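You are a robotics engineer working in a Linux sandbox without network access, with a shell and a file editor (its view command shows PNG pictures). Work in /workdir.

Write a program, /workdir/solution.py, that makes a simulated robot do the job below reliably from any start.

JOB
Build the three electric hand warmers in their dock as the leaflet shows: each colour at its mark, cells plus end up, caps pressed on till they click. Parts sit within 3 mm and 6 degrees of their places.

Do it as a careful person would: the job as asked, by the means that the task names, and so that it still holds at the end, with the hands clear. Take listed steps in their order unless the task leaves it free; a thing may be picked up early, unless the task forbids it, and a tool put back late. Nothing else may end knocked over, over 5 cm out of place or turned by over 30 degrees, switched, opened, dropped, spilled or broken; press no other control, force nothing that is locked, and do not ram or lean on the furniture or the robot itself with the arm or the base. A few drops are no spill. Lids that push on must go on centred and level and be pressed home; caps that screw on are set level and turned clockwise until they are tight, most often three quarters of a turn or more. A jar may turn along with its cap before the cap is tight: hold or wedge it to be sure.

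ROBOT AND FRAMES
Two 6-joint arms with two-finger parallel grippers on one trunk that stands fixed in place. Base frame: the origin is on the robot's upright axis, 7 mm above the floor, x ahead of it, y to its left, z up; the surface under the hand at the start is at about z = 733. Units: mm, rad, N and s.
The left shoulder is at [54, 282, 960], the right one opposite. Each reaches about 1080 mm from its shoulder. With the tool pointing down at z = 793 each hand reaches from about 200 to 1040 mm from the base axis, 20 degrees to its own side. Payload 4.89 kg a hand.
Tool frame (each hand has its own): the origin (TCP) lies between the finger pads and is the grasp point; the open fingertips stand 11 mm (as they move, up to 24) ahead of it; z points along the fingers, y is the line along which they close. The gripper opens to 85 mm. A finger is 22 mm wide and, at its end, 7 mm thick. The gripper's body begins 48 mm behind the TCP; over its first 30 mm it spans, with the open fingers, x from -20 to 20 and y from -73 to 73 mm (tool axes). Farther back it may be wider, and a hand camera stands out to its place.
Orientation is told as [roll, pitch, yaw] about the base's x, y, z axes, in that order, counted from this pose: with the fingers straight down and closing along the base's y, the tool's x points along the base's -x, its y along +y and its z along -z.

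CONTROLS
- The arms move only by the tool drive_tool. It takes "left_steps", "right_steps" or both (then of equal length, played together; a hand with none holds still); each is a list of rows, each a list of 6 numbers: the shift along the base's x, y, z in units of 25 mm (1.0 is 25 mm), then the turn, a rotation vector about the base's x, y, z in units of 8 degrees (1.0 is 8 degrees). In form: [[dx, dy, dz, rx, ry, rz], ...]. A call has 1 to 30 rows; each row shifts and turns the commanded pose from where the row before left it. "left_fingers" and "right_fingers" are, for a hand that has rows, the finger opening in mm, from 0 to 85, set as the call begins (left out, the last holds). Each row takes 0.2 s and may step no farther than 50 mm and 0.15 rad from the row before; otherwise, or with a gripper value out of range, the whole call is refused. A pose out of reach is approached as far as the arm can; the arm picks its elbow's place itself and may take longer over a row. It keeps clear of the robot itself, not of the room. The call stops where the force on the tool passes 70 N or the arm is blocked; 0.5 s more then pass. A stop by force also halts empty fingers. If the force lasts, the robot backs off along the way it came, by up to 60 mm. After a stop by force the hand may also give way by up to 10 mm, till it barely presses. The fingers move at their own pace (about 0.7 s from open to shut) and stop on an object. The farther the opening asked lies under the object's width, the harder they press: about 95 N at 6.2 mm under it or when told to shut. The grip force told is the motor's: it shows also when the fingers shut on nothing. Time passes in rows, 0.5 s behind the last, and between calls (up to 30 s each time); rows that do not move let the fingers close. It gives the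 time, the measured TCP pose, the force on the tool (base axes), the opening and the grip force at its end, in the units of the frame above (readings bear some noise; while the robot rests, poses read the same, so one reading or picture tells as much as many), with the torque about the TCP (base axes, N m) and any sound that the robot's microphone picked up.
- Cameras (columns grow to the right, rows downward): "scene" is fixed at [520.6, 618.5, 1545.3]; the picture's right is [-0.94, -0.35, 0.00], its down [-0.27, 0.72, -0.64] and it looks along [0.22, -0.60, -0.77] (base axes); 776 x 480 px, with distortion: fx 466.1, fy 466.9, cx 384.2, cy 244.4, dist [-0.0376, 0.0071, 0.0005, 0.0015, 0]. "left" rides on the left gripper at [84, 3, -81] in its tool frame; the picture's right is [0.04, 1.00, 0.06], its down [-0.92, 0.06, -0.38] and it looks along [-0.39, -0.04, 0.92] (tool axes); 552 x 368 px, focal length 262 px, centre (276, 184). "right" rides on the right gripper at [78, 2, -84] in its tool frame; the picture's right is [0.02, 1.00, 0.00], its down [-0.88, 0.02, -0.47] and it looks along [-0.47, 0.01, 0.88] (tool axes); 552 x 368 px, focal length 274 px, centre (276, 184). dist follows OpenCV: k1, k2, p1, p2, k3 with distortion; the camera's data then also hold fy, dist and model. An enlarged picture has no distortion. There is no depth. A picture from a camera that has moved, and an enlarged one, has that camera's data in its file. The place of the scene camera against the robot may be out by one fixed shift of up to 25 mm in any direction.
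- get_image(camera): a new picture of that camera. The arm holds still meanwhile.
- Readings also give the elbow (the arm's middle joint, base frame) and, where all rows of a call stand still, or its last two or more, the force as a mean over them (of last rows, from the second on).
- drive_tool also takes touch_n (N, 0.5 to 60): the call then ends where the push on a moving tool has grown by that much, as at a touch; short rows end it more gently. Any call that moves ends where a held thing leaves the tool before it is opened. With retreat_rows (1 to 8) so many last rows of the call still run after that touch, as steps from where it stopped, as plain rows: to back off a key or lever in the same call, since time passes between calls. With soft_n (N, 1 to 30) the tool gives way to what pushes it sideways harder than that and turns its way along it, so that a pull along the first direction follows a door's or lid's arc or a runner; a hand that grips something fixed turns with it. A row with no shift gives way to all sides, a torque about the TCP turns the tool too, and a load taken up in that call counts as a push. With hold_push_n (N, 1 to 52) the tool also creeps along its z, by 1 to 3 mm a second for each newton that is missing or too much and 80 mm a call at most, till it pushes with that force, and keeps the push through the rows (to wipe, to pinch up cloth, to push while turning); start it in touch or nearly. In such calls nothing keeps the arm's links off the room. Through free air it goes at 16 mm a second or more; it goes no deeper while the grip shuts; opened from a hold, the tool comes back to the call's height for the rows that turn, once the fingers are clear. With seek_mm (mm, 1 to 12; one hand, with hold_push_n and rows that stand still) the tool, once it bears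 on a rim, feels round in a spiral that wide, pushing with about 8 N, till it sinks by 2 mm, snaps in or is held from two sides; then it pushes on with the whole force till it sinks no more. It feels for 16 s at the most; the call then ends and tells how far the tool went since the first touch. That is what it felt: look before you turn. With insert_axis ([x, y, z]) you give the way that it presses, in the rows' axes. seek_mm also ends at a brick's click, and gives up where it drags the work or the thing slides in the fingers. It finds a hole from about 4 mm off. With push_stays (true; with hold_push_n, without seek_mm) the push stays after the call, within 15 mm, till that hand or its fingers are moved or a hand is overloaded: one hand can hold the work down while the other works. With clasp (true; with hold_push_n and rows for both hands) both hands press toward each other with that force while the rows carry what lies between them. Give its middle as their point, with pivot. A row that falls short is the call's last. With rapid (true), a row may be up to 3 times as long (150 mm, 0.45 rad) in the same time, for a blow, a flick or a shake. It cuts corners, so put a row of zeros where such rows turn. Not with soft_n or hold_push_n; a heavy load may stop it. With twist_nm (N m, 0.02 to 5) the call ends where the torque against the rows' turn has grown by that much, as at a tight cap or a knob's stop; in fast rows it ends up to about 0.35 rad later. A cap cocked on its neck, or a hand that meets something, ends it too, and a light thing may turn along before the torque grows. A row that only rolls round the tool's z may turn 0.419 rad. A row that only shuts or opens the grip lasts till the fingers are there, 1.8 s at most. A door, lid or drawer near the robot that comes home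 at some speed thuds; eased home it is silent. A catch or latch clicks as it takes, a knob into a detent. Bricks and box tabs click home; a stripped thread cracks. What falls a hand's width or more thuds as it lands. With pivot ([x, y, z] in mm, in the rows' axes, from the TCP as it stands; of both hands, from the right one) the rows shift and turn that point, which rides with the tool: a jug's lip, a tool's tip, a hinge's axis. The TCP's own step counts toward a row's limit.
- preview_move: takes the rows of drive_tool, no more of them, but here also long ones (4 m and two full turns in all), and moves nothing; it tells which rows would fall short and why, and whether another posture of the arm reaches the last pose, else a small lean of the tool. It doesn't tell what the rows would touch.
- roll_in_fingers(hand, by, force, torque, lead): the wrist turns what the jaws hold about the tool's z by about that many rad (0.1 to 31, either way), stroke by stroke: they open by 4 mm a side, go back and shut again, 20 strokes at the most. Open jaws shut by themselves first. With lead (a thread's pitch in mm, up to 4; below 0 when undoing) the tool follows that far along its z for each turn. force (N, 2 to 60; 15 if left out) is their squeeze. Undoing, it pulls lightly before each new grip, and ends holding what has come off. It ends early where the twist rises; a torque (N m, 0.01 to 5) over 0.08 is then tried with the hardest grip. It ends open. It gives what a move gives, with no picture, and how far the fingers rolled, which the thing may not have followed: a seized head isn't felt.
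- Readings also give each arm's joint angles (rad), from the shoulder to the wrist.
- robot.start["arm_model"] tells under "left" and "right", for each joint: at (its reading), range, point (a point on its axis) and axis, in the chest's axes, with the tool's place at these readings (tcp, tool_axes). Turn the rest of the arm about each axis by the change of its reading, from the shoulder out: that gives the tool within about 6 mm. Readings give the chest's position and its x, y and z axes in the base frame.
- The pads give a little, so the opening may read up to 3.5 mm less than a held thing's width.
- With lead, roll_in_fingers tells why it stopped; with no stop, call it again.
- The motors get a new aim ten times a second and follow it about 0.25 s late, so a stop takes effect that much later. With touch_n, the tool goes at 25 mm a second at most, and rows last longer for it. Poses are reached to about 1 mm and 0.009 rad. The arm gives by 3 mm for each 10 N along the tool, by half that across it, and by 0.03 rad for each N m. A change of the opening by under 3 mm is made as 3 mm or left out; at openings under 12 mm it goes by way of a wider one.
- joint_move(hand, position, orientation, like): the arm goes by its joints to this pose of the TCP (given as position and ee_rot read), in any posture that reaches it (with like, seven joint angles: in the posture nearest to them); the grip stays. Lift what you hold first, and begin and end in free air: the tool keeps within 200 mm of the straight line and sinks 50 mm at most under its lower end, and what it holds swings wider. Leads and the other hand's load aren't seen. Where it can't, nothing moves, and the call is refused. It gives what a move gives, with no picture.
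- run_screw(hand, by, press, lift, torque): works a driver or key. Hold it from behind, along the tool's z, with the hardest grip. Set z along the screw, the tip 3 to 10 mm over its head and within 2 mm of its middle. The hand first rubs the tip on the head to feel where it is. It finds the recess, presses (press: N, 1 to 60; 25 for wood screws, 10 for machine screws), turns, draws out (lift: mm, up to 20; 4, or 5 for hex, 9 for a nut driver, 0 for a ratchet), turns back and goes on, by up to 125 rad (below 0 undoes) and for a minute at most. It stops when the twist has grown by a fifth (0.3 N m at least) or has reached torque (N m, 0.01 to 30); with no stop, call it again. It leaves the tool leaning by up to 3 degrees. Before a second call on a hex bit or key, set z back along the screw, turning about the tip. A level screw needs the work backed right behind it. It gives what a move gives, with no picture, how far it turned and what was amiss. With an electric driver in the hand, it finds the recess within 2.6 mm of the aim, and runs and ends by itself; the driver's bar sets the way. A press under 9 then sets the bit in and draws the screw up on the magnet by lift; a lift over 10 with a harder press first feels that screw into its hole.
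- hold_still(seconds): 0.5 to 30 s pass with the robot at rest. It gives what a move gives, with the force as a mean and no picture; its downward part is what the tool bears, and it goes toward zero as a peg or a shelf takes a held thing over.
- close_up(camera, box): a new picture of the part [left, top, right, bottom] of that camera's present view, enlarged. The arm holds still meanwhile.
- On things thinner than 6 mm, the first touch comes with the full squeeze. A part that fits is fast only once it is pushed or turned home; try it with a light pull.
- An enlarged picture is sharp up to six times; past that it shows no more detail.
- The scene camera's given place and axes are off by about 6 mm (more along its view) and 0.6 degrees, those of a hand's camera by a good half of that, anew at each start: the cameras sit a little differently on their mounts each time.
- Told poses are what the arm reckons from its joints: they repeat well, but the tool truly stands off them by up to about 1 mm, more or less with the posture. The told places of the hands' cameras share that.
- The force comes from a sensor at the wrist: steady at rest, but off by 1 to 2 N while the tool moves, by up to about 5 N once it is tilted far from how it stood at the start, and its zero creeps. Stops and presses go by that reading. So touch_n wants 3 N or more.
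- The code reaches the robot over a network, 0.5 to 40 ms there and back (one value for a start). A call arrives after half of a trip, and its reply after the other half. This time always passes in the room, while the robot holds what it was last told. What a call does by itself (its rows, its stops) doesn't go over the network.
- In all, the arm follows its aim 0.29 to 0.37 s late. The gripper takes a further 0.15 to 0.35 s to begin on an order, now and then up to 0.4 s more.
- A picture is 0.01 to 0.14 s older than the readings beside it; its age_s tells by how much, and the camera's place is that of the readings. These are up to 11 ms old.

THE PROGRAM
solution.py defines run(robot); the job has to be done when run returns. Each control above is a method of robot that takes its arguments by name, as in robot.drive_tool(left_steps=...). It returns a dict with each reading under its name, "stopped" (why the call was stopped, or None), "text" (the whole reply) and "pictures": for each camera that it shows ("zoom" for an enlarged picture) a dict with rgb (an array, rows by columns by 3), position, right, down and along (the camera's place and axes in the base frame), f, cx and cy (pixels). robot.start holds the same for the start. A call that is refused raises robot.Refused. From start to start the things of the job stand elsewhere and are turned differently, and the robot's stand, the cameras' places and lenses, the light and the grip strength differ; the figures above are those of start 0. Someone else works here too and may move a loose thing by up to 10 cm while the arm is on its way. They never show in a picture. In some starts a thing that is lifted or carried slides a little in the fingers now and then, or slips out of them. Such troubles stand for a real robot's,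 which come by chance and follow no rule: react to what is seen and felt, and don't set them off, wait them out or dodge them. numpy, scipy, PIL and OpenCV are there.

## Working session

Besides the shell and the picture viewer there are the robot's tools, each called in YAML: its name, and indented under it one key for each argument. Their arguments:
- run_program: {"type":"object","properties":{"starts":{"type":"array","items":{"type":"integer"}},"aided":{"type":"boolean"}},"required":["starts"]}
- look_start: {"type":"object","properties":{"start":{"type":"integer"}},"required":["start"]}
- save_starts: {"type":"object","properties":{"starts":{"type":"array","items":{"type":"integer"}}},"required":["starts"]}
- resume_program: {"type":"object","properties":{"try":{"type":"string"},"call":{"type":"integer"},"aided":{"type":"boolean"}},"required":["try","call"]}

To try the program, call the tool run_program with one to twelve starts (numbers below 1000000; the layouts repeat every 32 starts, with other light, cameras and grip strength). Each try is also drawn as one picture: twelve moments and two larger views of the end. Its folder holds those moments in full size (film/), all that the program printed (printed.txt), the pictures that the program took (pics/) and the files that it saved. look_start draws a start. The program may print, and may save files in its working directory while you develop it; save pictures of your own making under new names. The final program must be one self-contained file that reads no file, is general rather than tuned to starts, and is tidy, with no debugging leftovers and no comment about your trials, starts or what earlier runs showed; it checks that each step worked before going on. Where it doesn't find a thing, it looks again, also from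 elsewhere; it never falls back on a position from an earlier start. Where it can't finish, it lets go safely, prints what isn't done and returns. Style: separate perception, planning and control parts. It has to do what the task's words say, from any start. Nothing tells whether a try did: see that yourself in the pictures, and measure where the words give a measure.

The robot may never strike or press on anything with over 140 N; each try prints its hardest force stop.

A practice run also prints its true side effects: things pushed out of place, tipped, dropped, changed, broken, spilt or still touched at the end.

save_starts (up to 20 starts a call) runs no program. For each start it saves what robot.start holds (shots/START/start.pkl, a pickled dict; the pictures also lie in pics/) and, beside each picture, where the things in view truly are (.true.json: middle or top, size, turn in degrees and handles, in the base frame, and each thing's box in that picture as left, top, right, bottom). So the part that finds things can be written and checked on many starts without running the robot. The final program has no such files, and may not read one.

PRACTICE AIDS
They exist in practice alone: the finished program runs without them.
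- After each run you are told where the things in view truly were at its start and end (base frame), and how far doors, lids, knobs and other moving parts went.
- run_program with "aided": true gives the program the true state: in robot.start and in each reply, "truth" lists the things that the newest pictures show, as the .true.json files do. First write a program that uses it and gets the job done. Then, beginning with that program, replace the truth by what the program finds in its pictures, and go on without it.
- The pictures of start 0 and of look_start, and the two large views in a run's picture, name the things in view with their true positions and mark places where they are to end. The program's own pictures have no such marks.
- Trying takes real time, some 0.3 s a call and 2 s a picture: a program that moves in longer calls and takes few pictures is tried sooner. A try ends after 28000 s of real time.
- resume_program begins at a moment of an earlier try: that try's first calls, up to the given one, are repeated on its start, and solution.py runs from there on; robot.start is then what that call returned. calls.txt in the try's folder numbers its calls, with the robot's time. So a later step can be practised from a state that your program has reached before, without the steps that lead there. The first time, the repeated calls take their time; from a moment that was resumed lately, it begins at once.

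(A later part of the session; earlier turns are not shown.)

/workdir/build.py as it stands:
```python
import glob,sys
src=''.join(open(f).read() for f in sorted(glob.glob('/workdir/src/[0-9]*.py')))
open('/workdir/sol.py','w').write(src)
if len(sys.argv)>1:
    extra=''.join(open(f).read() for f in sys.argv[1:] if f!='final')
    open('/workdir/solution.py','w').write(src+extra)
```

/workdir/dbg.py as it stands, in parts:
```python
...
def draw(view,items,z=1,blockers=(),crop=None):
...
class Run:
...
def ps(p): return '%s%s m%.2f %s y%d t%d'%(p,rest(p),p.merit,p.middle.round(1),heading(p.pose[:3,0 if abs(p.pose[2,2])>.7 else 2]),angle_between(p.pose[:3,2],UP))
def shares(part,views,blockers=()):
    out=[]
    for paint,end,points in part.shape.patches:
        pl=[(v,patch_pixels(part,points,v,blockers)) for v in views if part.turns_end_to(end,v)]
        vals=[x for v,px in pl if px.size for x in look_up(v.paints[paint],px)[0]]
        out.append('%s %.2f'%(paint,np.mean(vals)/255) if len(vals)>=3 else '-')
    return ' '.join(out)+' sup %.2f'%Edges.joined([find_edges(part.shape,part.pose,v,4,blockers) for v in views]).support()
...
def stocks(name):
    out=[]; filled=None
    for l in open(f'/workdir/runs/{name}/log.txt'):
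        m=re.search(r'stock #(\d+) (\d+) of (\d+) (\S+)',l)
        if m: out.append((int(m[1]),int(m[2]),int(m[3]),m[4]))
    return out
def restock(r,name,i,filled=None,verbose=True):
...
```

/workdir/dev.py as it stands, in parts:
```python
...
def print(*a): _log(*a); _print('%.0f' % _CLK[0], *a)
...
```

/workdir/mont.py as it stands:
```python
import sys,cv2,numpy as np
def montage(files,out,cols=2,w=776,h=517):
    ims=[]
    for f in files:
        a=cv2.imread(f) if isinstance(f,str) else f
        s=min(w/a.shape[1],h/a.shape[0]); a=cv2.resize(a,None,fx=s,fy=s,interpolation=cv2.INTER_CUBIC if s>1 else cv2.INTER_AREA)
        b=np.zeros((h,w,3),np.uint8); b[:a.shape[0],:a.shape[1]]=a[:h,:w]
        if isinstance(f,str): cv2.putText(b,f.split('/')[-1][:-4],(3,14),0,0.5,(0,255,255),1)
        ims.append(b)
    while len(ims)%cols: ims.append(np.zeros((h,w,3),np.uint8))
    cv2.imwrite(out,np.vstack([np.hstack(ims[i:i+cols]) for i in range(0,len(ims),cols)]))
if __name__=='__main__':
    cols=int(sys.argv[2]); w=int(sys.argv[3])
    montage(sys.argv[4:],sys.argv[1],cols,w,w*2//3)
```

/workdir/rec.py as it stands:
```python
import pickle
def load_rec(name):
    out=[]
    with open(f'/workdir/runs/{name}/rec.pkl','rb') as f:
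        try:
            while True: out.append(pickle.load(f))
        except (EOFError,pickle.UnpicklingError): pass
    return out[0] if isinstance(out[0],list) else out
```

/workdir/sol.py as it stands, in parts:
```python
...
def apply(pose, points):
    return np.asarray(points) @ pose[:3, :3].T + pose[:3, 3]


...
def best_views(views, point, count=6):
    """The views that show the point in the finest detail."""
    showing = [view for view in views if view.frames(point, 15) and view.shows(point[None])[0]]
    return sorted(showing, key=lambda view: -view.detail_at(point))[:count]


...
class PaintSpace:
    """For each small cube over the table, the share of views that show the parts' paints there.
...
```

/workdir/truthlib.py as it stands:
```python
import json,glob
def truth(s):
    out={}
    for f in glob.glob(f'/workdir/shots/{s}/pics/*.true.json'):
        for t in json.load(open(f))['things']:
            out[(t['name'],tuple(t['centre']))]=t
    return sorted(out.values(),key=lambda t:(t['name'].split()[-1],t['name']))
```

run_program:
  starts: [130,162,110,97,147,168]
  aided: true

```text
start 130: the program ran to its end; ended at 1013 s after 686 calls; force stops 0; side effects: none; picture: runs/027_start130/film.png
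truly, at the start (base frame, mm): pink heater core middle [891.0, 402.0, 776.0], turned 151.0 degrees; pink metal shell middle [810.0, 282.0, 763.0], turned -146.0 degrees; rechargeable cell middle [959.0, -153.0, 774.0], turned -64.0 degrees; rechargeable cell middle [957.0, -251.0, 774.0], turned -37.0 degrees; contact bridge middle [731.0, -319.0, 742.0], turned 113.0 degrees; teal heater core middle [702.0, 410.0, 773.0], turned 55.0 degrees; teal metal shell middle [853.0, 448.0, 763.0], turned 143.0 degrees; rechargeable cell middle [1061.0, -294.0, 768.0], turned 1.0 degrees; rechargeable cell middle [888.0, -168.0, 774.0], turned -10.0 degrees; contact bridge middle [829.0, -330.0, 748.0], turned -42.0 degrees; purple heater core middle [792.0, 385.0, 773.0], turned 40.0 degrees; purple metal shell middle [890.0, 293.0, 763.0], turned 127.0 degrees; rechargeable cell middle [905.0, -244.0, 774.0], turned -60.0 degrees; rechargeable cell middle [903.0, -344.0, 774.0], turned 180.0 degrees; contact bridge middle [779.0, -216.0, 748.0], turned 107.0 degrees; pink warmer cap middle [766.0, 443.0, 760.0], turned 58.0 degrees
truly, at the end (base frame, mm): pink heater core middle [887.0, 133.0, 782.0], turned -110.0 degrees; pink metal shell middle [887.0, 134.0, 786.0], turned -110.0 degrees; contact bridge middle [826.0, -32.0, 830.0], turned -110.0 degrees; teal heater core middle [857.0, 51.0, 782.0], turned 70.0 degrees; teal metal shell middle [857.0, 52.0, 786.0], turned -110.0 degrees; contact bridge middle [858.0, 51.0, 830.0], turned 70.0 degrees; purple heater core middle [826.0, -32.0, 782.0], turned 70.0 degrees; purple metal shell middle [827.0, -32.0, 786.0], turned 70.0 degrees; contact bridge middle [887.0, 133.0, 830.0], turned -110.0 degrees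; pink warmer cap middle [887.0, 133.0, 826.0], turned 70.0 degrees; teal warmer cap middle [857.0, 51.0, 826.0], turned 70.0 degrees; purple warmer cap middle [827.0, -32.0, 826.0], turned 70.0 degrees
333 Setback: the cell was dropped on purpose.
752 Setback: the purple cap was dropped on purpose.
1013 All three warmers are built.
calls 687 pics 290

start 162: the program ran to its end; ended at 1774 s after 1225 calls; force stops 0; side effects: none; picture: runs/027_start162/film.png
truly, at the start (base frame, mm): pink heater core middle [892.0, 402.0, 776.0], turned 151.0 degrees; pink metal shell middle [810.0, 282.0, 763.0], turned -146.0 degrees; rechargeable cell middle [959.0, -153.0, 774.0], turned -64.0 degrees; rechargeable cell middle [957.0, -251.0, 774.0], turned -37.0 degrees; contact bridge middle [731.0, -319.0, 742.0], turned 113.0 degrees; teal heater core middle [702.0, 410.0, 773.0], turned 55.0 degrees; teal metal shell middle [853.0, 448.0, 763.0], turned 143.0 degrees; rechargeable cell middle [1061.0, -294.0, 768.0], turned 1.0 degrees; rechargeable cell middle [888.0, -168.0, 774.0], turned -10.0 degrees; contact bridge middle [829.0, -330.0, 748.0], turned -42.0 degrees; purple heater core middle [792.0, 385.0, 773.0], turned 40.0 degrees; purple metal shell middle [890.0, 293.0, 763.0], turned 127.0 degrees; rechargeable cell middle [905.0, -244.0, 774.0], turned -60.0 degrees; rechargeable cell middle [903.0, -344.0, 774.0], turned 180.0 degrees; contact bridge middle [779.0, -216.0, 748.0], turned 107.0 degrees; pink warmer cap middle [766.0, 444.0, 760.0], turned 58.0 degrees
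truly, at the end (base frame, mm): pink heater core middle [887.0, 134.0, 782.0], turned -110.0 degrees; pink metal shell middle [887.0, 134.0, 786.0], turned -110.0 degrees; contact bridge middle [887.0, 134.0, 830.0], turned -110.0 degrees; teal heater core middle [857.0, 51.0, 782.0], turned 70.0 degrees; teal metal shell middle [857.0, 51.0, 786.0], turned -110.0 degrees; purple heater core middle [827.0, -31.0, 782.0], turned 70.0 degrees; purple metal shell middle [827.0, -31.0, 786.0], turned -110.0 degrees; pink warmer cap middle [1020.0, 265.0, 750.0], turned 180.0 degrees; teal warmer cap middle [857.0, 51.0, 826.0], turned 70.0 degrees; purple warmer cap middle [827.0, -31.0, 826.0], turned 70.0 degrees
257 Setback: the purple shell is no longer where it was.
549 Setback: the cell was dropped on purpose.
698 Setback: the cell slipped out of the fingers.
1073 Setback: the pink cap was dropped on purpose.
1228 Setback: no cap is to be found where it can be taken.
1332 Setback: no cap is to be found where it can be taken.
1439 Setback: no cap is to be found where it can be taken.
1548 Setback: no cap is to be found where it can be taken.
1655 Setback: no cap is to be found where it can be taken.
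1760 Setback: no cap is to be found where it can be taken.
1774 Not done: cap of the pink warmer.
calls 1226 pics 576

start 110: the program ran to its end; ended at 1392 s after 934 calls; force stops 0; side effects: none; picture: runs/027_start110/film.png
truly, at the start (base frame, mm): pink heater core middle [893.0, 237.0, 771.0], turned -158.0 degrees; pink metal shell middle [885.0, 343.0, 761.0], turned -126.0 degrees; rechargeable cell middle [909.0, -295.0, 771.0], turned 125.0 degrees; rechargeable cell middle [894.0, -367.0, 771.0], turned 12.0 degrees; contact bridge middle [649.0, -203.0, 740.0], turned -9.0 degrees; teal heater core middle [1005.0, 167.0, 773.0], turned -89.0 degrees; teal metal shell middle [822.0, 238.0, 761.0], turned -71.0 degrees; rechargeable cell middle [949.0, -414.0, 765.0], turned -171.0 degrees; rechargeable cell middle [877.0, -306.0, 771.0], turned 83.0 degrees; contact bridge middle [625.0, -412.0, 740.0], turned -12.0 degrees; purple heater core middle [974.0, 267.0, 771.0], turned -130.0 degrees; purple metal shell middle [946.0, 344.0, 761.0], turned -152.0 degrees; rechargeable cell middle [845.0, -333.0, 771.0], turned -11.0 degrees; rechargeable cell middle [764.0, -385.0, 771.0], turned 96.0 degrees; contact bridge middle [684.0, -264.0, 740.0], turned -180.0 degrees; pink warmer cap middle [810.0, 165.0, 756.0], turned 163.0 degrees
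truly, at the end (base frame, mm): pink heater core middle [933.0, 7.0, 778.0], turned -142.0 degrees; pink metal shell middle [932.0, 7.0, 782.0], turned -142.0 degrees; contact bridge middle [801.0, -95.0, 823.0], turned 38.0 degrees; teal heater core middle [867.0, -44.0, 778.0], turned -142.0 degrees; teal metal shell middle [867.0, -44.0, 782.0], turned 38.0 degrees; contact bridge middle [933.0, 7.0, 823.0], turned 39.0 degrees; purple heater core middle [801.0, -95.0, 778.0], turned -142.0 degrees; purple metal shell middle [801.0, -95.0, 782.0], turned -142.0 degrees; contact bridge middle [868.0, -44.0, 823.0], turned -142.0 degrees; pink warmer cap middle [933.0, 7.0, 820.0], turned 38.0 degrees; teal warmer cap middle [867.0, -44.0, 820.0], turned -142.0 degrees; purple warmer cap middle [801.0, -95.0, 820.0], turned -142.0 degrees
188 Setback: the pink core was dropped on purpose.
432 Setback: the teal shell was dropped on purpose.
653 Setback: the teal shell was dropped on purpose.
1101 Setback: the purple cap was dropped on purpose.
1392 All three warmers are built.
calls 935 pics 425

start 97: the program ran to its end; ended at 1676 s after 1177 calls; force stops 0; side effects: none; picture: runs/027_start97/film.png
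truly, at the start (base frame, mm): pink heater core middle [701.0, 298.0, 785.0], turned 109.0 degrees; pink metal shell middle [818.0, 397.0, 775.0], turned 95.0 degrees; rechargeable cell middle [928.0, -283.0, 786.0], turned -110.0 degrees; rechargeable cell middle [949.0, -317.0, 786.0], turned 88.0 degrees; contact bridge middle [736.0, -360.0, 754.0], turned 83.0 degrees; teal heater core middle [882.0, 408.0, 785.0], turned 44.0 degrees; teal metal shell middle [724.0, 213.0, 777.0], turned 27.0 degrees; rechargeable cell middle [1006.0, -378.0, 786.0], turned 144.0 degrees; rechargeable cell middle [897.0, -231.0, 786.0], turned 22.0 degrees; contact bridge middle [674.0, -372.0, 754.0], turned 72.0 degrees; purple heater core middle [766.0, 315.0, 785.0], turned -99.0 degrees; purple metal shell middle [883.0, 219.0, 775.0], turned 65.0 degrees; rechargeable cell middle [900.0, -308.0, 786.0], turned 69.0 degrees; rechargeable cell middle [903.0, -386.0, 786.0], turned 129.0 degrees; contact bridge middle [717.0, -435.0, 754.0], turned 169.0 degrees; pink warmer cap middle [590.0, 386.0, 764.0], turned 62.0 degrees
truly, at the end (base frame, mm): pink heater core middle [818.0, 87.0, 794.0], turned 110.0 degrees; pink metal shell middle [818.0, 87.0, 798.0], turned -70.0 degrees; teal heater core middle [847.0, 5.0, 794.0], turned -70.0 degrees; teal metal shell middle [847.0, 4.0, 798.0], turned 110.0 degrees; rechargeable cell middle [815.0, 98.0, 809.0], turned 55.0 degrees; purple heater core middle [877.0, -78.0, 794.0], turned -70.0 degrees; purple metal shell middle [877.0, -78.0, 798.0], turned -70.0 degrees; rechargeable cell middle [874.0, -68.0, 809.0], turned 166.0 degrees; pink warmer cap middle [818.0, 87.0, 838.0], turned -70.0 degrees; teal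 warmer cap middle [847.0, 5.0, 838.0], turned 110.0 degrees; purple warmer cap middle [877.0, -78.0, 838.0], turned -70.0 degrees; glue stick middle [573.0, -328.0, 795.0], turned 162.0 degrees
154 Setback: the pink core was dropped on purpose.
376 Setback: the purple core was dropped on purpose.
610 Setback: the teal shell was dropped on purpose.
788 Setback: the purple shell is no longer where it was.
1056 Setback: the cell was dropped on purpose.
1676 All three warmers are built.
calls 1178 pics 569

start 147: the program ran to its end; ended at 1129 s after 859 calls; force stops 0; side effects: none; picture: runs/027_start147/film.png
truly, at the start (base frame, mm): pink heater core middle [915.0, 367.0, 770.0], turned -167.0 degrees; pink metal shell middle [960.0, 256.0, 760.0], turned -117.0 degrees; rechargeable cell middle [897.0, -232.0, 770.0], turned -148.0 degrees; rechargeable cell middle [850.0, -297.0, 770.0], turned -74.0 degrees; contact bridge middle [650.0, -187.0, 739.0], turned 97.0 degrees; teal heater core middle [848.0, 223.0, 770.0], turned 89.0 degrees; teal metal shell middle [986.0, 325.0, 760.0], turned 69.0 degrees; rechargeable cell middle [881.0, -463.0, 764.0], turned -128.0 degrees; rechargeable cell middle [803.0, -228.0, 770.0], turned -13.0 degrees; contact bridge middle [727.0, -265.0, 745.0], turned -178.0 degrees; purple heater core middle [873.0, 302.0, 770.0], turned -160.0 degrees; purple metal shell middle [914.0, 202.0, 760.0], turned 64.0 degrees; rechargeable cell middle [803.0, -273.0, 770.0], turned 54.0 degrees; rechargeable cell middle [768.0, -371.0, 770.0], turned 30.0 degrees; contact bridge middle [708.0, -348.0, 745.0], turned -114.0 degrees; pink warmer cap middle [832.0, 377.0, 755.0], turned 28.0 degrees
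truly, at the end (base frame, mm): pink heater core middle [869.0, 65.0, 778.0], turned 82.0 degrees; pink metal shell middle [869.0, 65.0, 782.0], turned 82.0 degrees; contact bridge middle [870.0, 65.0, 824.0], turned 82.0 degrees; teal heater core middle [857.0, -19.0, 778.0], turned 82.0 degrees; teal metal shell middle [858.0, -19.0, 782.0], turned 82.0 degrees; rechargeable cell middle [859.0, -8.0, 792.0], turned -35.0 degrees; contact bridge middle [845.0, -103.0, 824.0], turned -99.0 degrees; purple heater core middle [845.0, -103.0, 778.0], turned -98.0 degrees; purple metal shell middle [845.0, -103.0, 782.0], turned 82.0 degrees; rechargeable cell middle [871.0, 76.0, 792.0], turned 122.0 degrees; contact bridge middle [858.0, -19.0, 824.0], turned -98.0 degrees; pink warmer cap middle [869.0, 65.0, 821.0], turned -98.0 degrees; teal warmer cap middle [857.0, -19.0, 821.0], turned -98.0 degrees; purple warmer cap middle [845.0, -103.0, 821.0], turned -98.0 degrees
266 Setback: the purple shell was dropped on purpose.
469 Setback: the cell was dropped on purpose.
721 Setback: the bridge was dropped on purpose.
907 Setback: the teal cap was dropped on purpose.
1129 All three warmers are built.
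calls 860 pics 408

start 168: the program ran to its end; ended at 1944 s after 1529 calls; force stops 0; side effects: none; picture: runs/027_start168/film.png
truly, at the start (base frame, mm): pink heater core middle [849.0, 402.0, 778.0], turned -14.0 degrees; pink metal shell middle [834.0, 244.0, 770.0], turned 52.0 degrees; rechargeable cell middle [885.0, -212.0, 778.0], turned 35.0 degrees; rechargeable cell middle [884.0, -315.0, 778.0], turned -62.0 degrees; contact bridge middle [780.0, -334.0, 753.0], turned -62.0 degrees; teal heater core middle [910.0, 284.0, 778.0], turned -90.0 degrees; teal metal shell middle [754.0, 430.0, 768.0], turned 177.0 degrees; rechargeable cell middle [1004.0, -377.0, 772.0], turned -33.0 degrees; rechargeable cell middle [823.0, -170.0, 778.0], turned -35.0 degrees; contact bridge middle [658.0, -389.0, 747.0], turned -158.0 degrees; purple heater core middle [738.0, 345.0, 778.0], turned -160.0 degrees; purple metal shell middle [808.0, 295.0, 768.0], turned 154.0 degrees; rechargeable cell middle [826.0, -271.0, 778.0], turned 157.0 degrees; rechargeable cell middle [831.0, -311.0, 778.0], turned 102.0 degrees; contact bridge middle [666.0, -184.0, 747.0], turned -72.0 degrees; pink warmer cap middle [569.0, 375.0, 757.0], turned 92.0 degrees
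truly, at the end (base frame, mm): pink heater core middle [784.0, 88.0, 785.0], turned 134.0 degrees; pink metal shell middle [784.0, 88.0, 789.0], turned 134.0 degrees; teal heater core middle [842.0, 28.0, 785.0], turned -46.0 degrees; teal metal shell middle [842.0, 28.0, 789.0], turned 134.0 degrees; purple heater core middle [900.0, -33.0, 785.0], turned -46.0 degrees; purple metal shell middle [900.0, -33.0, 789.0], turned 134.0 degrees; pink warmer cap middle [784.0, 88.0, 828.0], turned -46.0 degrees; teal warmer cap middle [842.0, 28.0, 828.0], turned -46.0 degrees; purple warmer cap middle [900.0, -33.0, 828.0], turned -46.0 degrees; lid middle [525.0, -522.0, 950.0], turned -114.0 degrees; water bottle middle [525.0, -522.0, 847.0], turned -114.0 degrees; glue stick middle [762.0, -512.0, 789.0], turned 132.0 degrees
134 Setback: the pink core was dropped on purpose.
315 Setback: the purple core was dropped on purpose.
516 Setback: the teal shell was dropped on purpose.
701 Setback: the shell of the pink warmer is not in its place.
868 Setback: the pink shell does not go into its place.
1029 Setback: the fingers met something on their way to the teal shell.
1218 Setback: the pink core is no longer where it was.
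1443 Setback: the purple shell was dropped on purpose.
1944 All three warmers are built.
calls 1530 pics 794
```

```bash
cd /workdir; grep -c leant runs/027*/log.txt; awk '$1>1060 && $1<1340 || !/^ *[0-9]/' runs/027_start162/log.txt | grep -v " reg \| fit " | tail -22 | cut -c1-200; echo; grep -n "" runs/027_start168/log.txt | awk -F: '{print}' | sed -n '/ 6[5-9][0-9]\.[0-9] MOVE/,/Setback: the pink core is no/p' | grep -v " reg \|cellU\|bridgeU\|capU" | cut -c1-150 | head -120
```

```text
runs/027_start110/log.txt:0
runs/027_start130/log.txt:0
runs/027_start147/log.txt:0
runs/027_start162/log.txt:0
runs/027_start168/log.txt:0
runs/027_start97/log.txt:0
   obst [([1050, 331], 125, 77)]
1194.0 DRAG #832 pink capB m0.64 [1001.9  209.8  750.1] y179 t89 [ 0.2 45.   0. ] left tilt 18 cpu 2.0
1204.2    #835 l [983.3 209.8 791. ] F [ 0.4 -0.6  1.8] op 0.0 28.6 ["stopped in row 9 (left hand): the force on the tool changed by as much as was asked; the commanded pose now lies on the row's line
1213.1 DRAG #840 pink capB m0.82 [1002.2  254.2  750.2] y179 t89 [17.4  9.9  0. ] left tilt 24 cpu 1.7
1221.0    #843 l [1000.5  254.   791.7] F [-0.2  0.2  1.2] op 0.0 26.6 ["stopped in row 8 (left hand): the force on the tool changed by as much as was asked; the commanded pose now lies on the row's l
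1228.5 MOVE #848 None cpu 4.9
1228.5 Setback: no cap is to be found where it can be taken.
1310.0 REVIEW [856.8  51.1 758.8] -110.3 111111111111111011 2 6 cpu 4.0
1310.0 resting_candidates 5 cpu 2.3
1331.7 stock #923 1 of 1 111111111111111011 
   pink capB m0.82 [1020.1  264.5  750.1] y179 t91 
   obst [([1056, 330], 125, 88)]
1331.7 MOVE #923 None cpu 5.0
1331.7 Setback: no cap is to be found where it can be taken.
   pink capB m0.82 [1020.5  264.5  750. ] y179 t91 
   obst [([1054, 330], 125, 76)]
   pink capB m0.76 [1020.1  265.3  750.1] y179 t90 
   obst [([1047, 331], 125, 54)]
   pink capB m0.77 [1020.3  265.2  750. ] y179 t90 
   obst [([1051, 331], 125, 69)]
   pink capB m0.77 [1020.2  264.4  750. ] y179 t91 
   obst [([1049, 333], 125, 68), ([1137, 354], 55, 42)]
```

View /workdir/runs/027_start162/film.png

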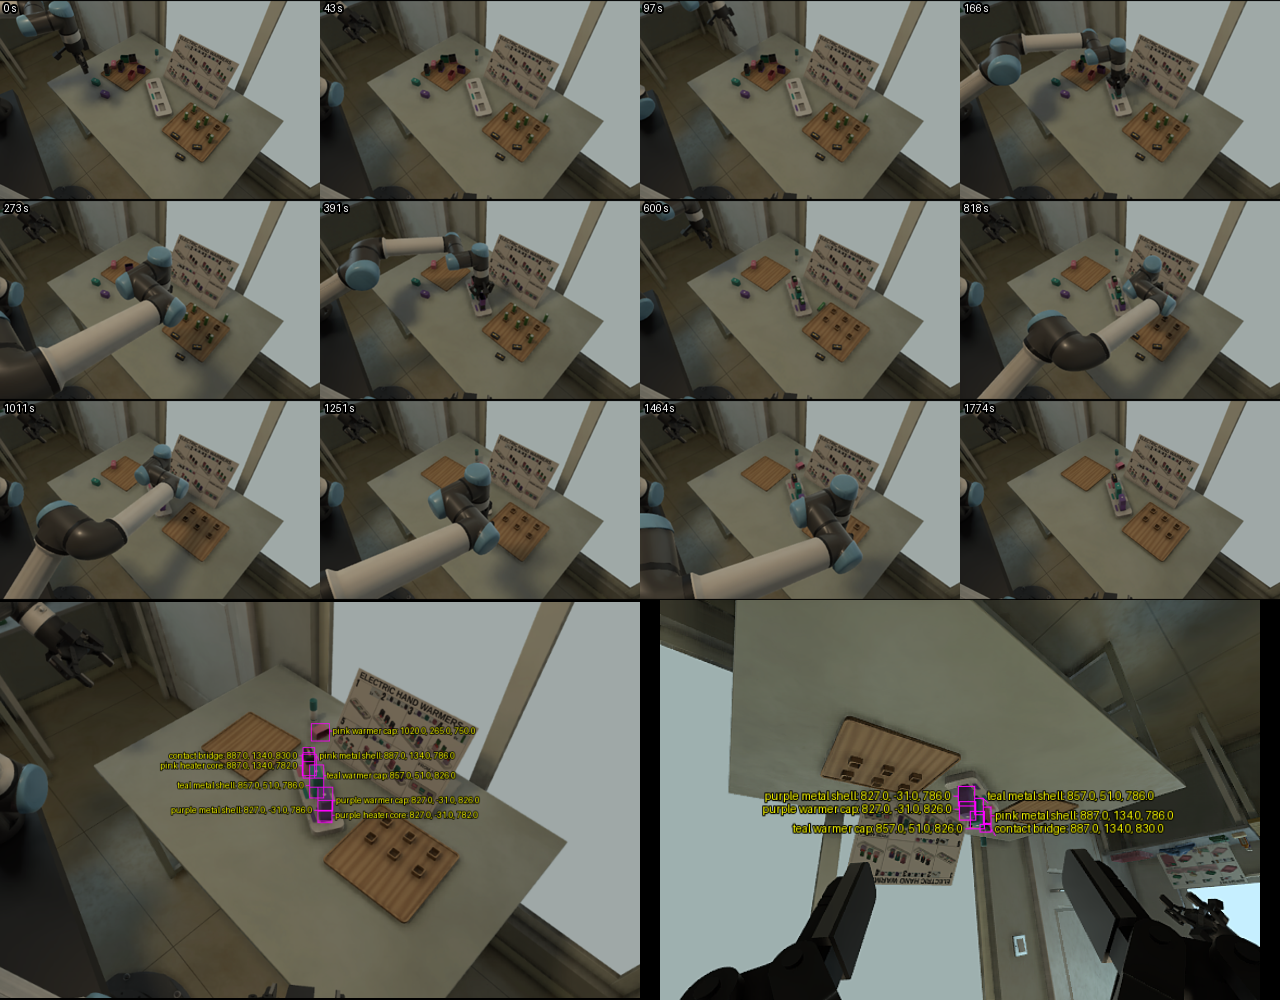

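```bash
cd /workdir && awk '$1+0>660 && $1+0<1345' runs/027_start168/log.txt | grep -v " reg " | cut -c1-135 | head -110; grep -A5 "stock" runs/027_start168/log.txt | grep "stock\|shell\|core" | sed -n '20,48p' | cut -c1-100
```

```text
 664.6    fit #563 shell 2 m0.78 d [-0.9  0.1 -0.9] [-0.9  0.  -0.3]
 664.6    fit #563 shell 2 m0.78 d [-0.9  0.1 -0.9] [-1.  -0.  -0.3]
 668.5    #565 l [770.2  94.2 862.7] F [-0.3  0.3  0.9] op 29.6 40.0 ["stopped in row 9 (left hand): the force on the tool changed by a
 669.8    fit #568 shell 2 m0.85 d [ 0.1 -0.  -0. ] [-0.3 -0.1 -0.1]
 669.8    fit #568 shell 2 m0.85 d [ 0.  -0.  -0.1] [-0.3  0.  -0.1]
 674.1    #570 l [775.   96.6 859.7] F [-0.4  0.2  1.1] op 29.6 40.2 ["stopped in row 12 (left hand): the force on the tool changed by 
 675.4    fit #573 shell 2 m0.84 d [ 0.2  0.5 -0.1] [ 0.1  0.3 -0.1]
 675.4    fit #573 shell 2 m0.83 d [ 0.1  0.5 -0.1] [ 0.1  0.4 -0.1]
 682.8    #576 l [774.9  96.2 836.3] F [-2.3  2.1  1.5] op 29.6 40.1 ["stopped in row 10 (left hand): the force on the tool changed by 
 685.5    #578 l [775.   96.5 834.7] F [-2.2  2.3  0.4] op 29.6 40.3 ["stopped in row 6 (left hand): the force on the tool changed by a
 688.1    #580 l [776.5  96.6 835.8] F [-2.8  2.8  1.3] op 29.6 40.2 ["stopped in row 5 (left hand): the force on the tool changed by a
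 691.1    #582 l [774.8  95.7 833.6] F [-1.7  2.1  0.4] op 29.6 39.7 ["stopped in row 7 (left hand): the force on the tool changed by a
 693.9    #584 l [776.3  95.2 832.4] F [-2.3  2.7  2. ] op 29.6 40.0 ["stopped in row 6 (left hand): the force on the tool changed by a
 696.7    #586 l [776.3  96.  831.5] F [-1.1  1.2  1.3] op 29.6 40.1 ["stopped in row 6 (left hand): the force on the tool changed by a
 700.6    fit #591 shell 2 m0.44 d [-1.  -0.3 -3.6] [-0.4  0.3 -1. ]
 700.6    fit #591 shell 2 m0.37 d [ 1.2 -0.7  2.4] [-0.4 -0.2  0.1]
 700.6    fit #591 shell 2 m0.36 d [ 1.  -0.8 -3.5] [-1.4 -0.5  0.3]
 700.6    fit #591 shell 2 m0.33 d [-0.4 -1.5  4.9] [ 2.1  1.2 -1.2]
 700.6    fit #591 shell 2 m0.33 d [-0.6 -1.2 -1.6] [ 2.3  1.  -1.1]
 700.6 Setback: the shell of the pink warmer is not in its place.
 774.6 REVIEW [840.6  28.7 763.1] -46.3 111000000000000000 2 6 cpu 3.5
 774.6 resting_candidates 84 cpu 9.3
 817.1 askew_candidates 3 cpu 6.6
 817.1 stock #708 14 of 15 111000000000000000 
 817.1 MOVE #708 ('pink shellU m0.92 [777.6  94.7 799.4] y-46 t11', 'left', 'cost 2.3 w 29.5 tilt 0', 'shell of the pink warmer') cpu 0
 837.9    fit #711 shell 1 m0.96 d [-0.   0.3  0.1] [-0.1 -0.  -0.1]
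 844.9    fit #717 shell 2 m0.80 d [ 0.1 -0.  -1.2] [-0.7  0.   0. ]
 844.9    fit #717 shell 2 m0.78 d [ 0.4 -0.3 -0.9] [-0.   0.7 -0.1]
 847.7    #719 l [772.   86.9 878. ] F [-0.3  0.   1.7] op 29.6 36.2 ["stopped in row 4 (left hand): the force on the tool changed by a
 848.8    fit #722 shell 2 m0.82 d [-0.2 -0.2  0.3] [ 0.4  0.5 -0.1]
 848.8    fit #722 shell 2 m0.83 d [-0.2 -0.2  0.3] [ 0.5  0.6 -0.1]
 851.5    #724 l [772.3  87.  878.3] F [-0.3 -0.4  2.1] op 29.6 36.1 ["stopped in row 4 (left hand): the force on the tool changed by a
 852.5    fit #727 shell 2 m0.90 d [-0.   0.3 -0.1] [-0.2 -0.1 -0.1]
 852.5    fit #727 shell 2 m0.90 d [-0.   0.4 -0.1] [-0.2 -0.1 -0.1]
 855.2    #729 l [774.   87.3 878.4] F [-1.   0.   1.9] op 29.6 36.7 ["stopped in row 4 (left hand): the force on the tool changed by a
 856.3    fit #732 shell 2 m0.88 d [-0.1 -0.1  0. ] [ 0.1  0.1 -0. ]
 856.3    fit #732 shell 2 m0.89 d [-0.1 -0.1  0. ] [ 0.1  0.2 -0. ]
 859.0    #734 l [771.3  86.  877.9] F [-0.2 -0.2  2.4] op 29.6 36.3 ["stopped in row 4 (left hand): the force on the tool changed by a
 860.1    fit #737 shell 2 m0.86 d [ 0.2 -0.1  0.3] [ 0.  -0.1  0.1]
 860.1    fit #737 shell 2 m0.87 d [ 0.2 -0.1  0.3] [ 0.  -0.   0.1]
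 862.8    #739 l [772.5  86.1 878.3] F [-0.2 -0.1  1.8] op 29.6 36.6 ["stopped in row 4 (left hand): the force on the tool changed by a
 863.9    fit #742 shell 2 m0.87 d [ 0.2  0.4 -0.4] [0.  0.1 0. ]
 863.9    fit #742 shell 2 m0.88 d [ 0.2  0.4 -0.4] [0.  0.1 0. ]
 866.7    #744 l [770.8  86.7 874.9] F [-0.2  0.   1.1] op 29.6 36.5 ["stopped in row 5 (left hand): the force on the tool changed by a
 868.0 Setback: the pink shell does not go into its place.
 875.6    #748 l [611.  139.4 792. ] F [ 0.2 -0.5  0.3] op 29.6 36.8 ["stopped in row 10 (left hand): the force on the tool changed by 
 950.5 REVIEW [840.6  28.7 763.1] -46.3 111000000000000000 2 6 cpu 3.4
 950.5 resting_candidates 86 cpu 9.1
 987.1 askew_candidates 5 cpu 6.6
1019.2 stock #873 15 of 15 111000000000000000 
1019.2 MOVE #873 ('teal shellN m0.79 [818.1  52.4 803.6] y134 t68', 'right', 'cost 6.5 w 29.5 tilt 32', 'shell of the teal warmer') cpu
1025.5    fit #875 shell 1 m0.96 d [-0.   0.6 -0.1] [ 0.3 -0.1  0. ]
1029.4    #877 r [801.9  69.7 828.6] F [-0.2 -0.6  4.5] op 36.3 0.6 ["stopped in row 10 (right hand): the force on the tool changed by 
1029.4 Setback: the fingers met something on their way to the teal shell.
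1103.3 REVIEW [840.6  28.7 763.1] -46.3 011000000000000000 2 6 cpu 3.7
1103.3 resting_candidates 87 cpu 9.2
1140.2 askew_candidates 20 cpu 14.6
1186.4 stock #1004 16 of 16 011000000000000000 
1186.4 MOVE #1004 ('teal shellN m0.76 [818.4  52.4 803.2] y134 t67', 'left', 'cost 9.8 w 29.5 tilt 40', array([534. , -16. , 739.5])) c
1193.9    fit #1006 shell 1 m1.00 d [-0.1  0.1  0.6] [-0. -0. -0.]
1204.9    fit #1011 shell 1 m0.91 d [0.4 0.1 0.1] [-0.1 -0.1 -0.1]
1204.9    fit #1011 shell 1 m0.91 d [0.5 0.  0.1] [-0.4 -0.4 -0.1]
1207.6    #1013 l [546.2 -28.6 781.3] F [ 1.9 -3.   1.9] op 29.6 36.6 ["stopped in row 3 (left hand): the force on the tool changed by 
1212.8 MOVE #1018 ('pink coreU m0.75 [783.1  91.4 793.2] y133 t18', 'left', 'cost 1.3 w 44.9 tilt 8', 'core of the pink warmer') cpu 0.
1217.6 Setback: the pink core is no longer where it was.
1292.9 REVIEW [840.6  28.7 763.1] -46.3 011000000000000000 2 6 cpu 3.2
1292.9 resting_candidates 103 cpu 9.4
1341.9 stock #1142 16 of 16 011000000000000000 
1341.9 MOVE #1142 ('pink coreB m0.77 [764.2  72.3 775.2] y-43 t89', 'left', 'cost 8.0 w 44.9 tilt 45', 'core of the pink warmer') cpu 2
   pink shellU m0.93 [835.1 244.3 768.9] y51 t4
   purple shellU m0.91 [808.2 295.3 767.1] y153 t0
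 817.1 stock #708 14 of 15 111000000000000000 
   purple shellU m0.94 [808.3 295.3 767.2] y153 t0
   pink shellU m0.92 [777.6  94.7 799.4] y-46 t11
1019.2 stock #873 15 of 15 111000000000000000 
   purple shellU m0.95 [808.  295.1 767.3] y153 t0
   pink shellU m0.79 [609.2 139.8 760.9] y0 t0
   teal shellN m0.79 [818.1  52.4 803.6] y134 t68
1186.4 stock #1004 16 of 16 011000000000000000 
   pink coreU m0.75 [783.1  91.4 793.2] y133 t18
   pink shellU m0.87 [609.4 140.  761.2] y0 t0
   purple shellU m0.82 [808.  295.1 767. ] y154 t0
   teal shellN m0.76 [818.4  52.4 803.2] y134 t67
1341.9 stock #1142 16 of 16 011000000000000000 
   pink coreB m0.77 [764.2  72.3 775.2] y-43 t89
   purple shellU m0.97 [808.  295.2 766.9] y153 t0
   pink shellU m0.89 [609.1 140.1 761.5] y0 t0
   teal shellU m0.84 [532.8 -16.  762. ] y135 t0
1552.0 stock #1302 13 of 13 111110000000000000 
   purple shellU m0.81 [883.8 138.7 760.7] y127 t0
```

```bash
cd /workdir && cat > tmp/t67.py <<'EOF'
from dbg import *
name='027_start168'
R=load_rec(name); pickle.dump(R[:880],open(f'runs/{name}/rec.pkl','wb')) if len(R)>880 else None; del R
r=Run(name); print(stocks(name))
P=np.array([818.1,52.4,803.6])
f=sol.PaintSpace.any_poses
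def g(s,shape,floor,area,count):
    out=list(f(s,shape,floor,area,count)); print('  peaks',[apply(p,shape.middle).round() for p in out[::10]]); return out
sol.PaintSpace.any_poses=g
j=sol.judged
def jj(part,views,blockers=(),coarse=False):
    q=j(part,views,blockers,coarse)
    if part.kind=='shell' and np.linalg.norm(part.middle-P)<25 and part.merit>.38: print('    ',coarse,ps(q),shares(part,views,blockers))
    return q
sol.judged=jj
for i in (4,5,6):
    b=restock(r,name,i)
    if i==4: montage([draw(v,[],3,crop=(P,70)) for v in best_views(r.ov,P,8)],'tmp/m.png',4,400,270)
EOF
./py tmp/t67.py
```

```text
[(71, 0, 18, '000000000000000000'), (123, 18, 18, '000000000000000000'), (254, 18, 18, '000000000000000000'), (405, 16, 16, '110000000000000000'), (554, 14, 15, '111000000000000000'), (708, 14, 15, '111000000000000000'), (873, 15, 15, '111000000000000000'), (1004, 16, 16, '011000000000000000'), (1142, 16, 16, '011000000000000000'), (1302, 13, 13, '111110000000000000')]
027_start168 4 resting_candidates 80 short 15 -> 14 of 15 13.9s | odd: ['pink shellU m0.93 [835.2 244.3 769. ] y51 t4'] | spare: ['teal shellU m0.47 [836.5  30.7 793.3] y-51 t2']
  peaks [array([814.,  64., 796.]), array([806.,  56., 808.]), array([814.,  24., 776.]), array([886., -36., 756.]), array([770.,  76., 760.]), array([822., 280., 776.])]
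027_start168 4 askew_candidates 5 short 0 -> 14 of 15 9.9s | odd: ['pink shellU m0.93 [835.2 244.3 769. ] y51 t4'] | spare: []
027_start168 5 resting_candidates 83 short 15 -> 14 of 15 12.8s | odd: ['pink shellU m0.92 [777.6  94.7 799.5] y-46 t11'] | spare: ['teal shellU m0.44 [838.5  28.7 791.6] y-49 t1']
  peaks [array([814.,  64., 796.]), array([814.,  24., 776.]), array([762.,  68., 756.]), array([886., -40., 752.])]
027_start168 5 askew_candidates 3 short 0 -> 14 of 15 6.8s | odd: ['pink shellU m0.92 [777.6  94.7 799.5] y-46 t11'] | spare: []
027_start168 6 resting_candidates 88 short 15 -> 14 of 15 13.4s | odd: [] | spare: ['teal shellU m0.42 [839.   30.2 794.2] y-52 t2']
  peaks [array([814.,  64., 800.]), array([826.,  16., 768.]), array([810.,  52., 816.]), array([882., -44., 768.]), array([754.,  68., 752.])]
     True shellN m0.87 [818.1  52.8 803. ] y133 t69 tint 0.84 sup 0.87
     True shellN m0.38 [819.8  60.8 808.9] y-141 t90 tint 0.59 sup 0.38
     True shellN m0.41 [818.   67.3 806.6] y-128 t90 tint 0.56 sup 0.41
     True shellN m0.88 [818.2  52.7 802.9] y-46 t110 tint 0.86 sup 0.88
     False shellN m0.81 [818.1  52.4 803.6] y133 t68 tint 0.89 sup 0.81
     False shellN m0.69 [818.2  52.4 803. ] y-46 t110 tint 0.84 sup 0.69
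027_start168 6 askew_candidates 4 short 1 -> 15 of 15 8.1s | odd: ['teal shellN m0.81 [818.1  52.4 803.6] y133 t68'] | spare: []
```

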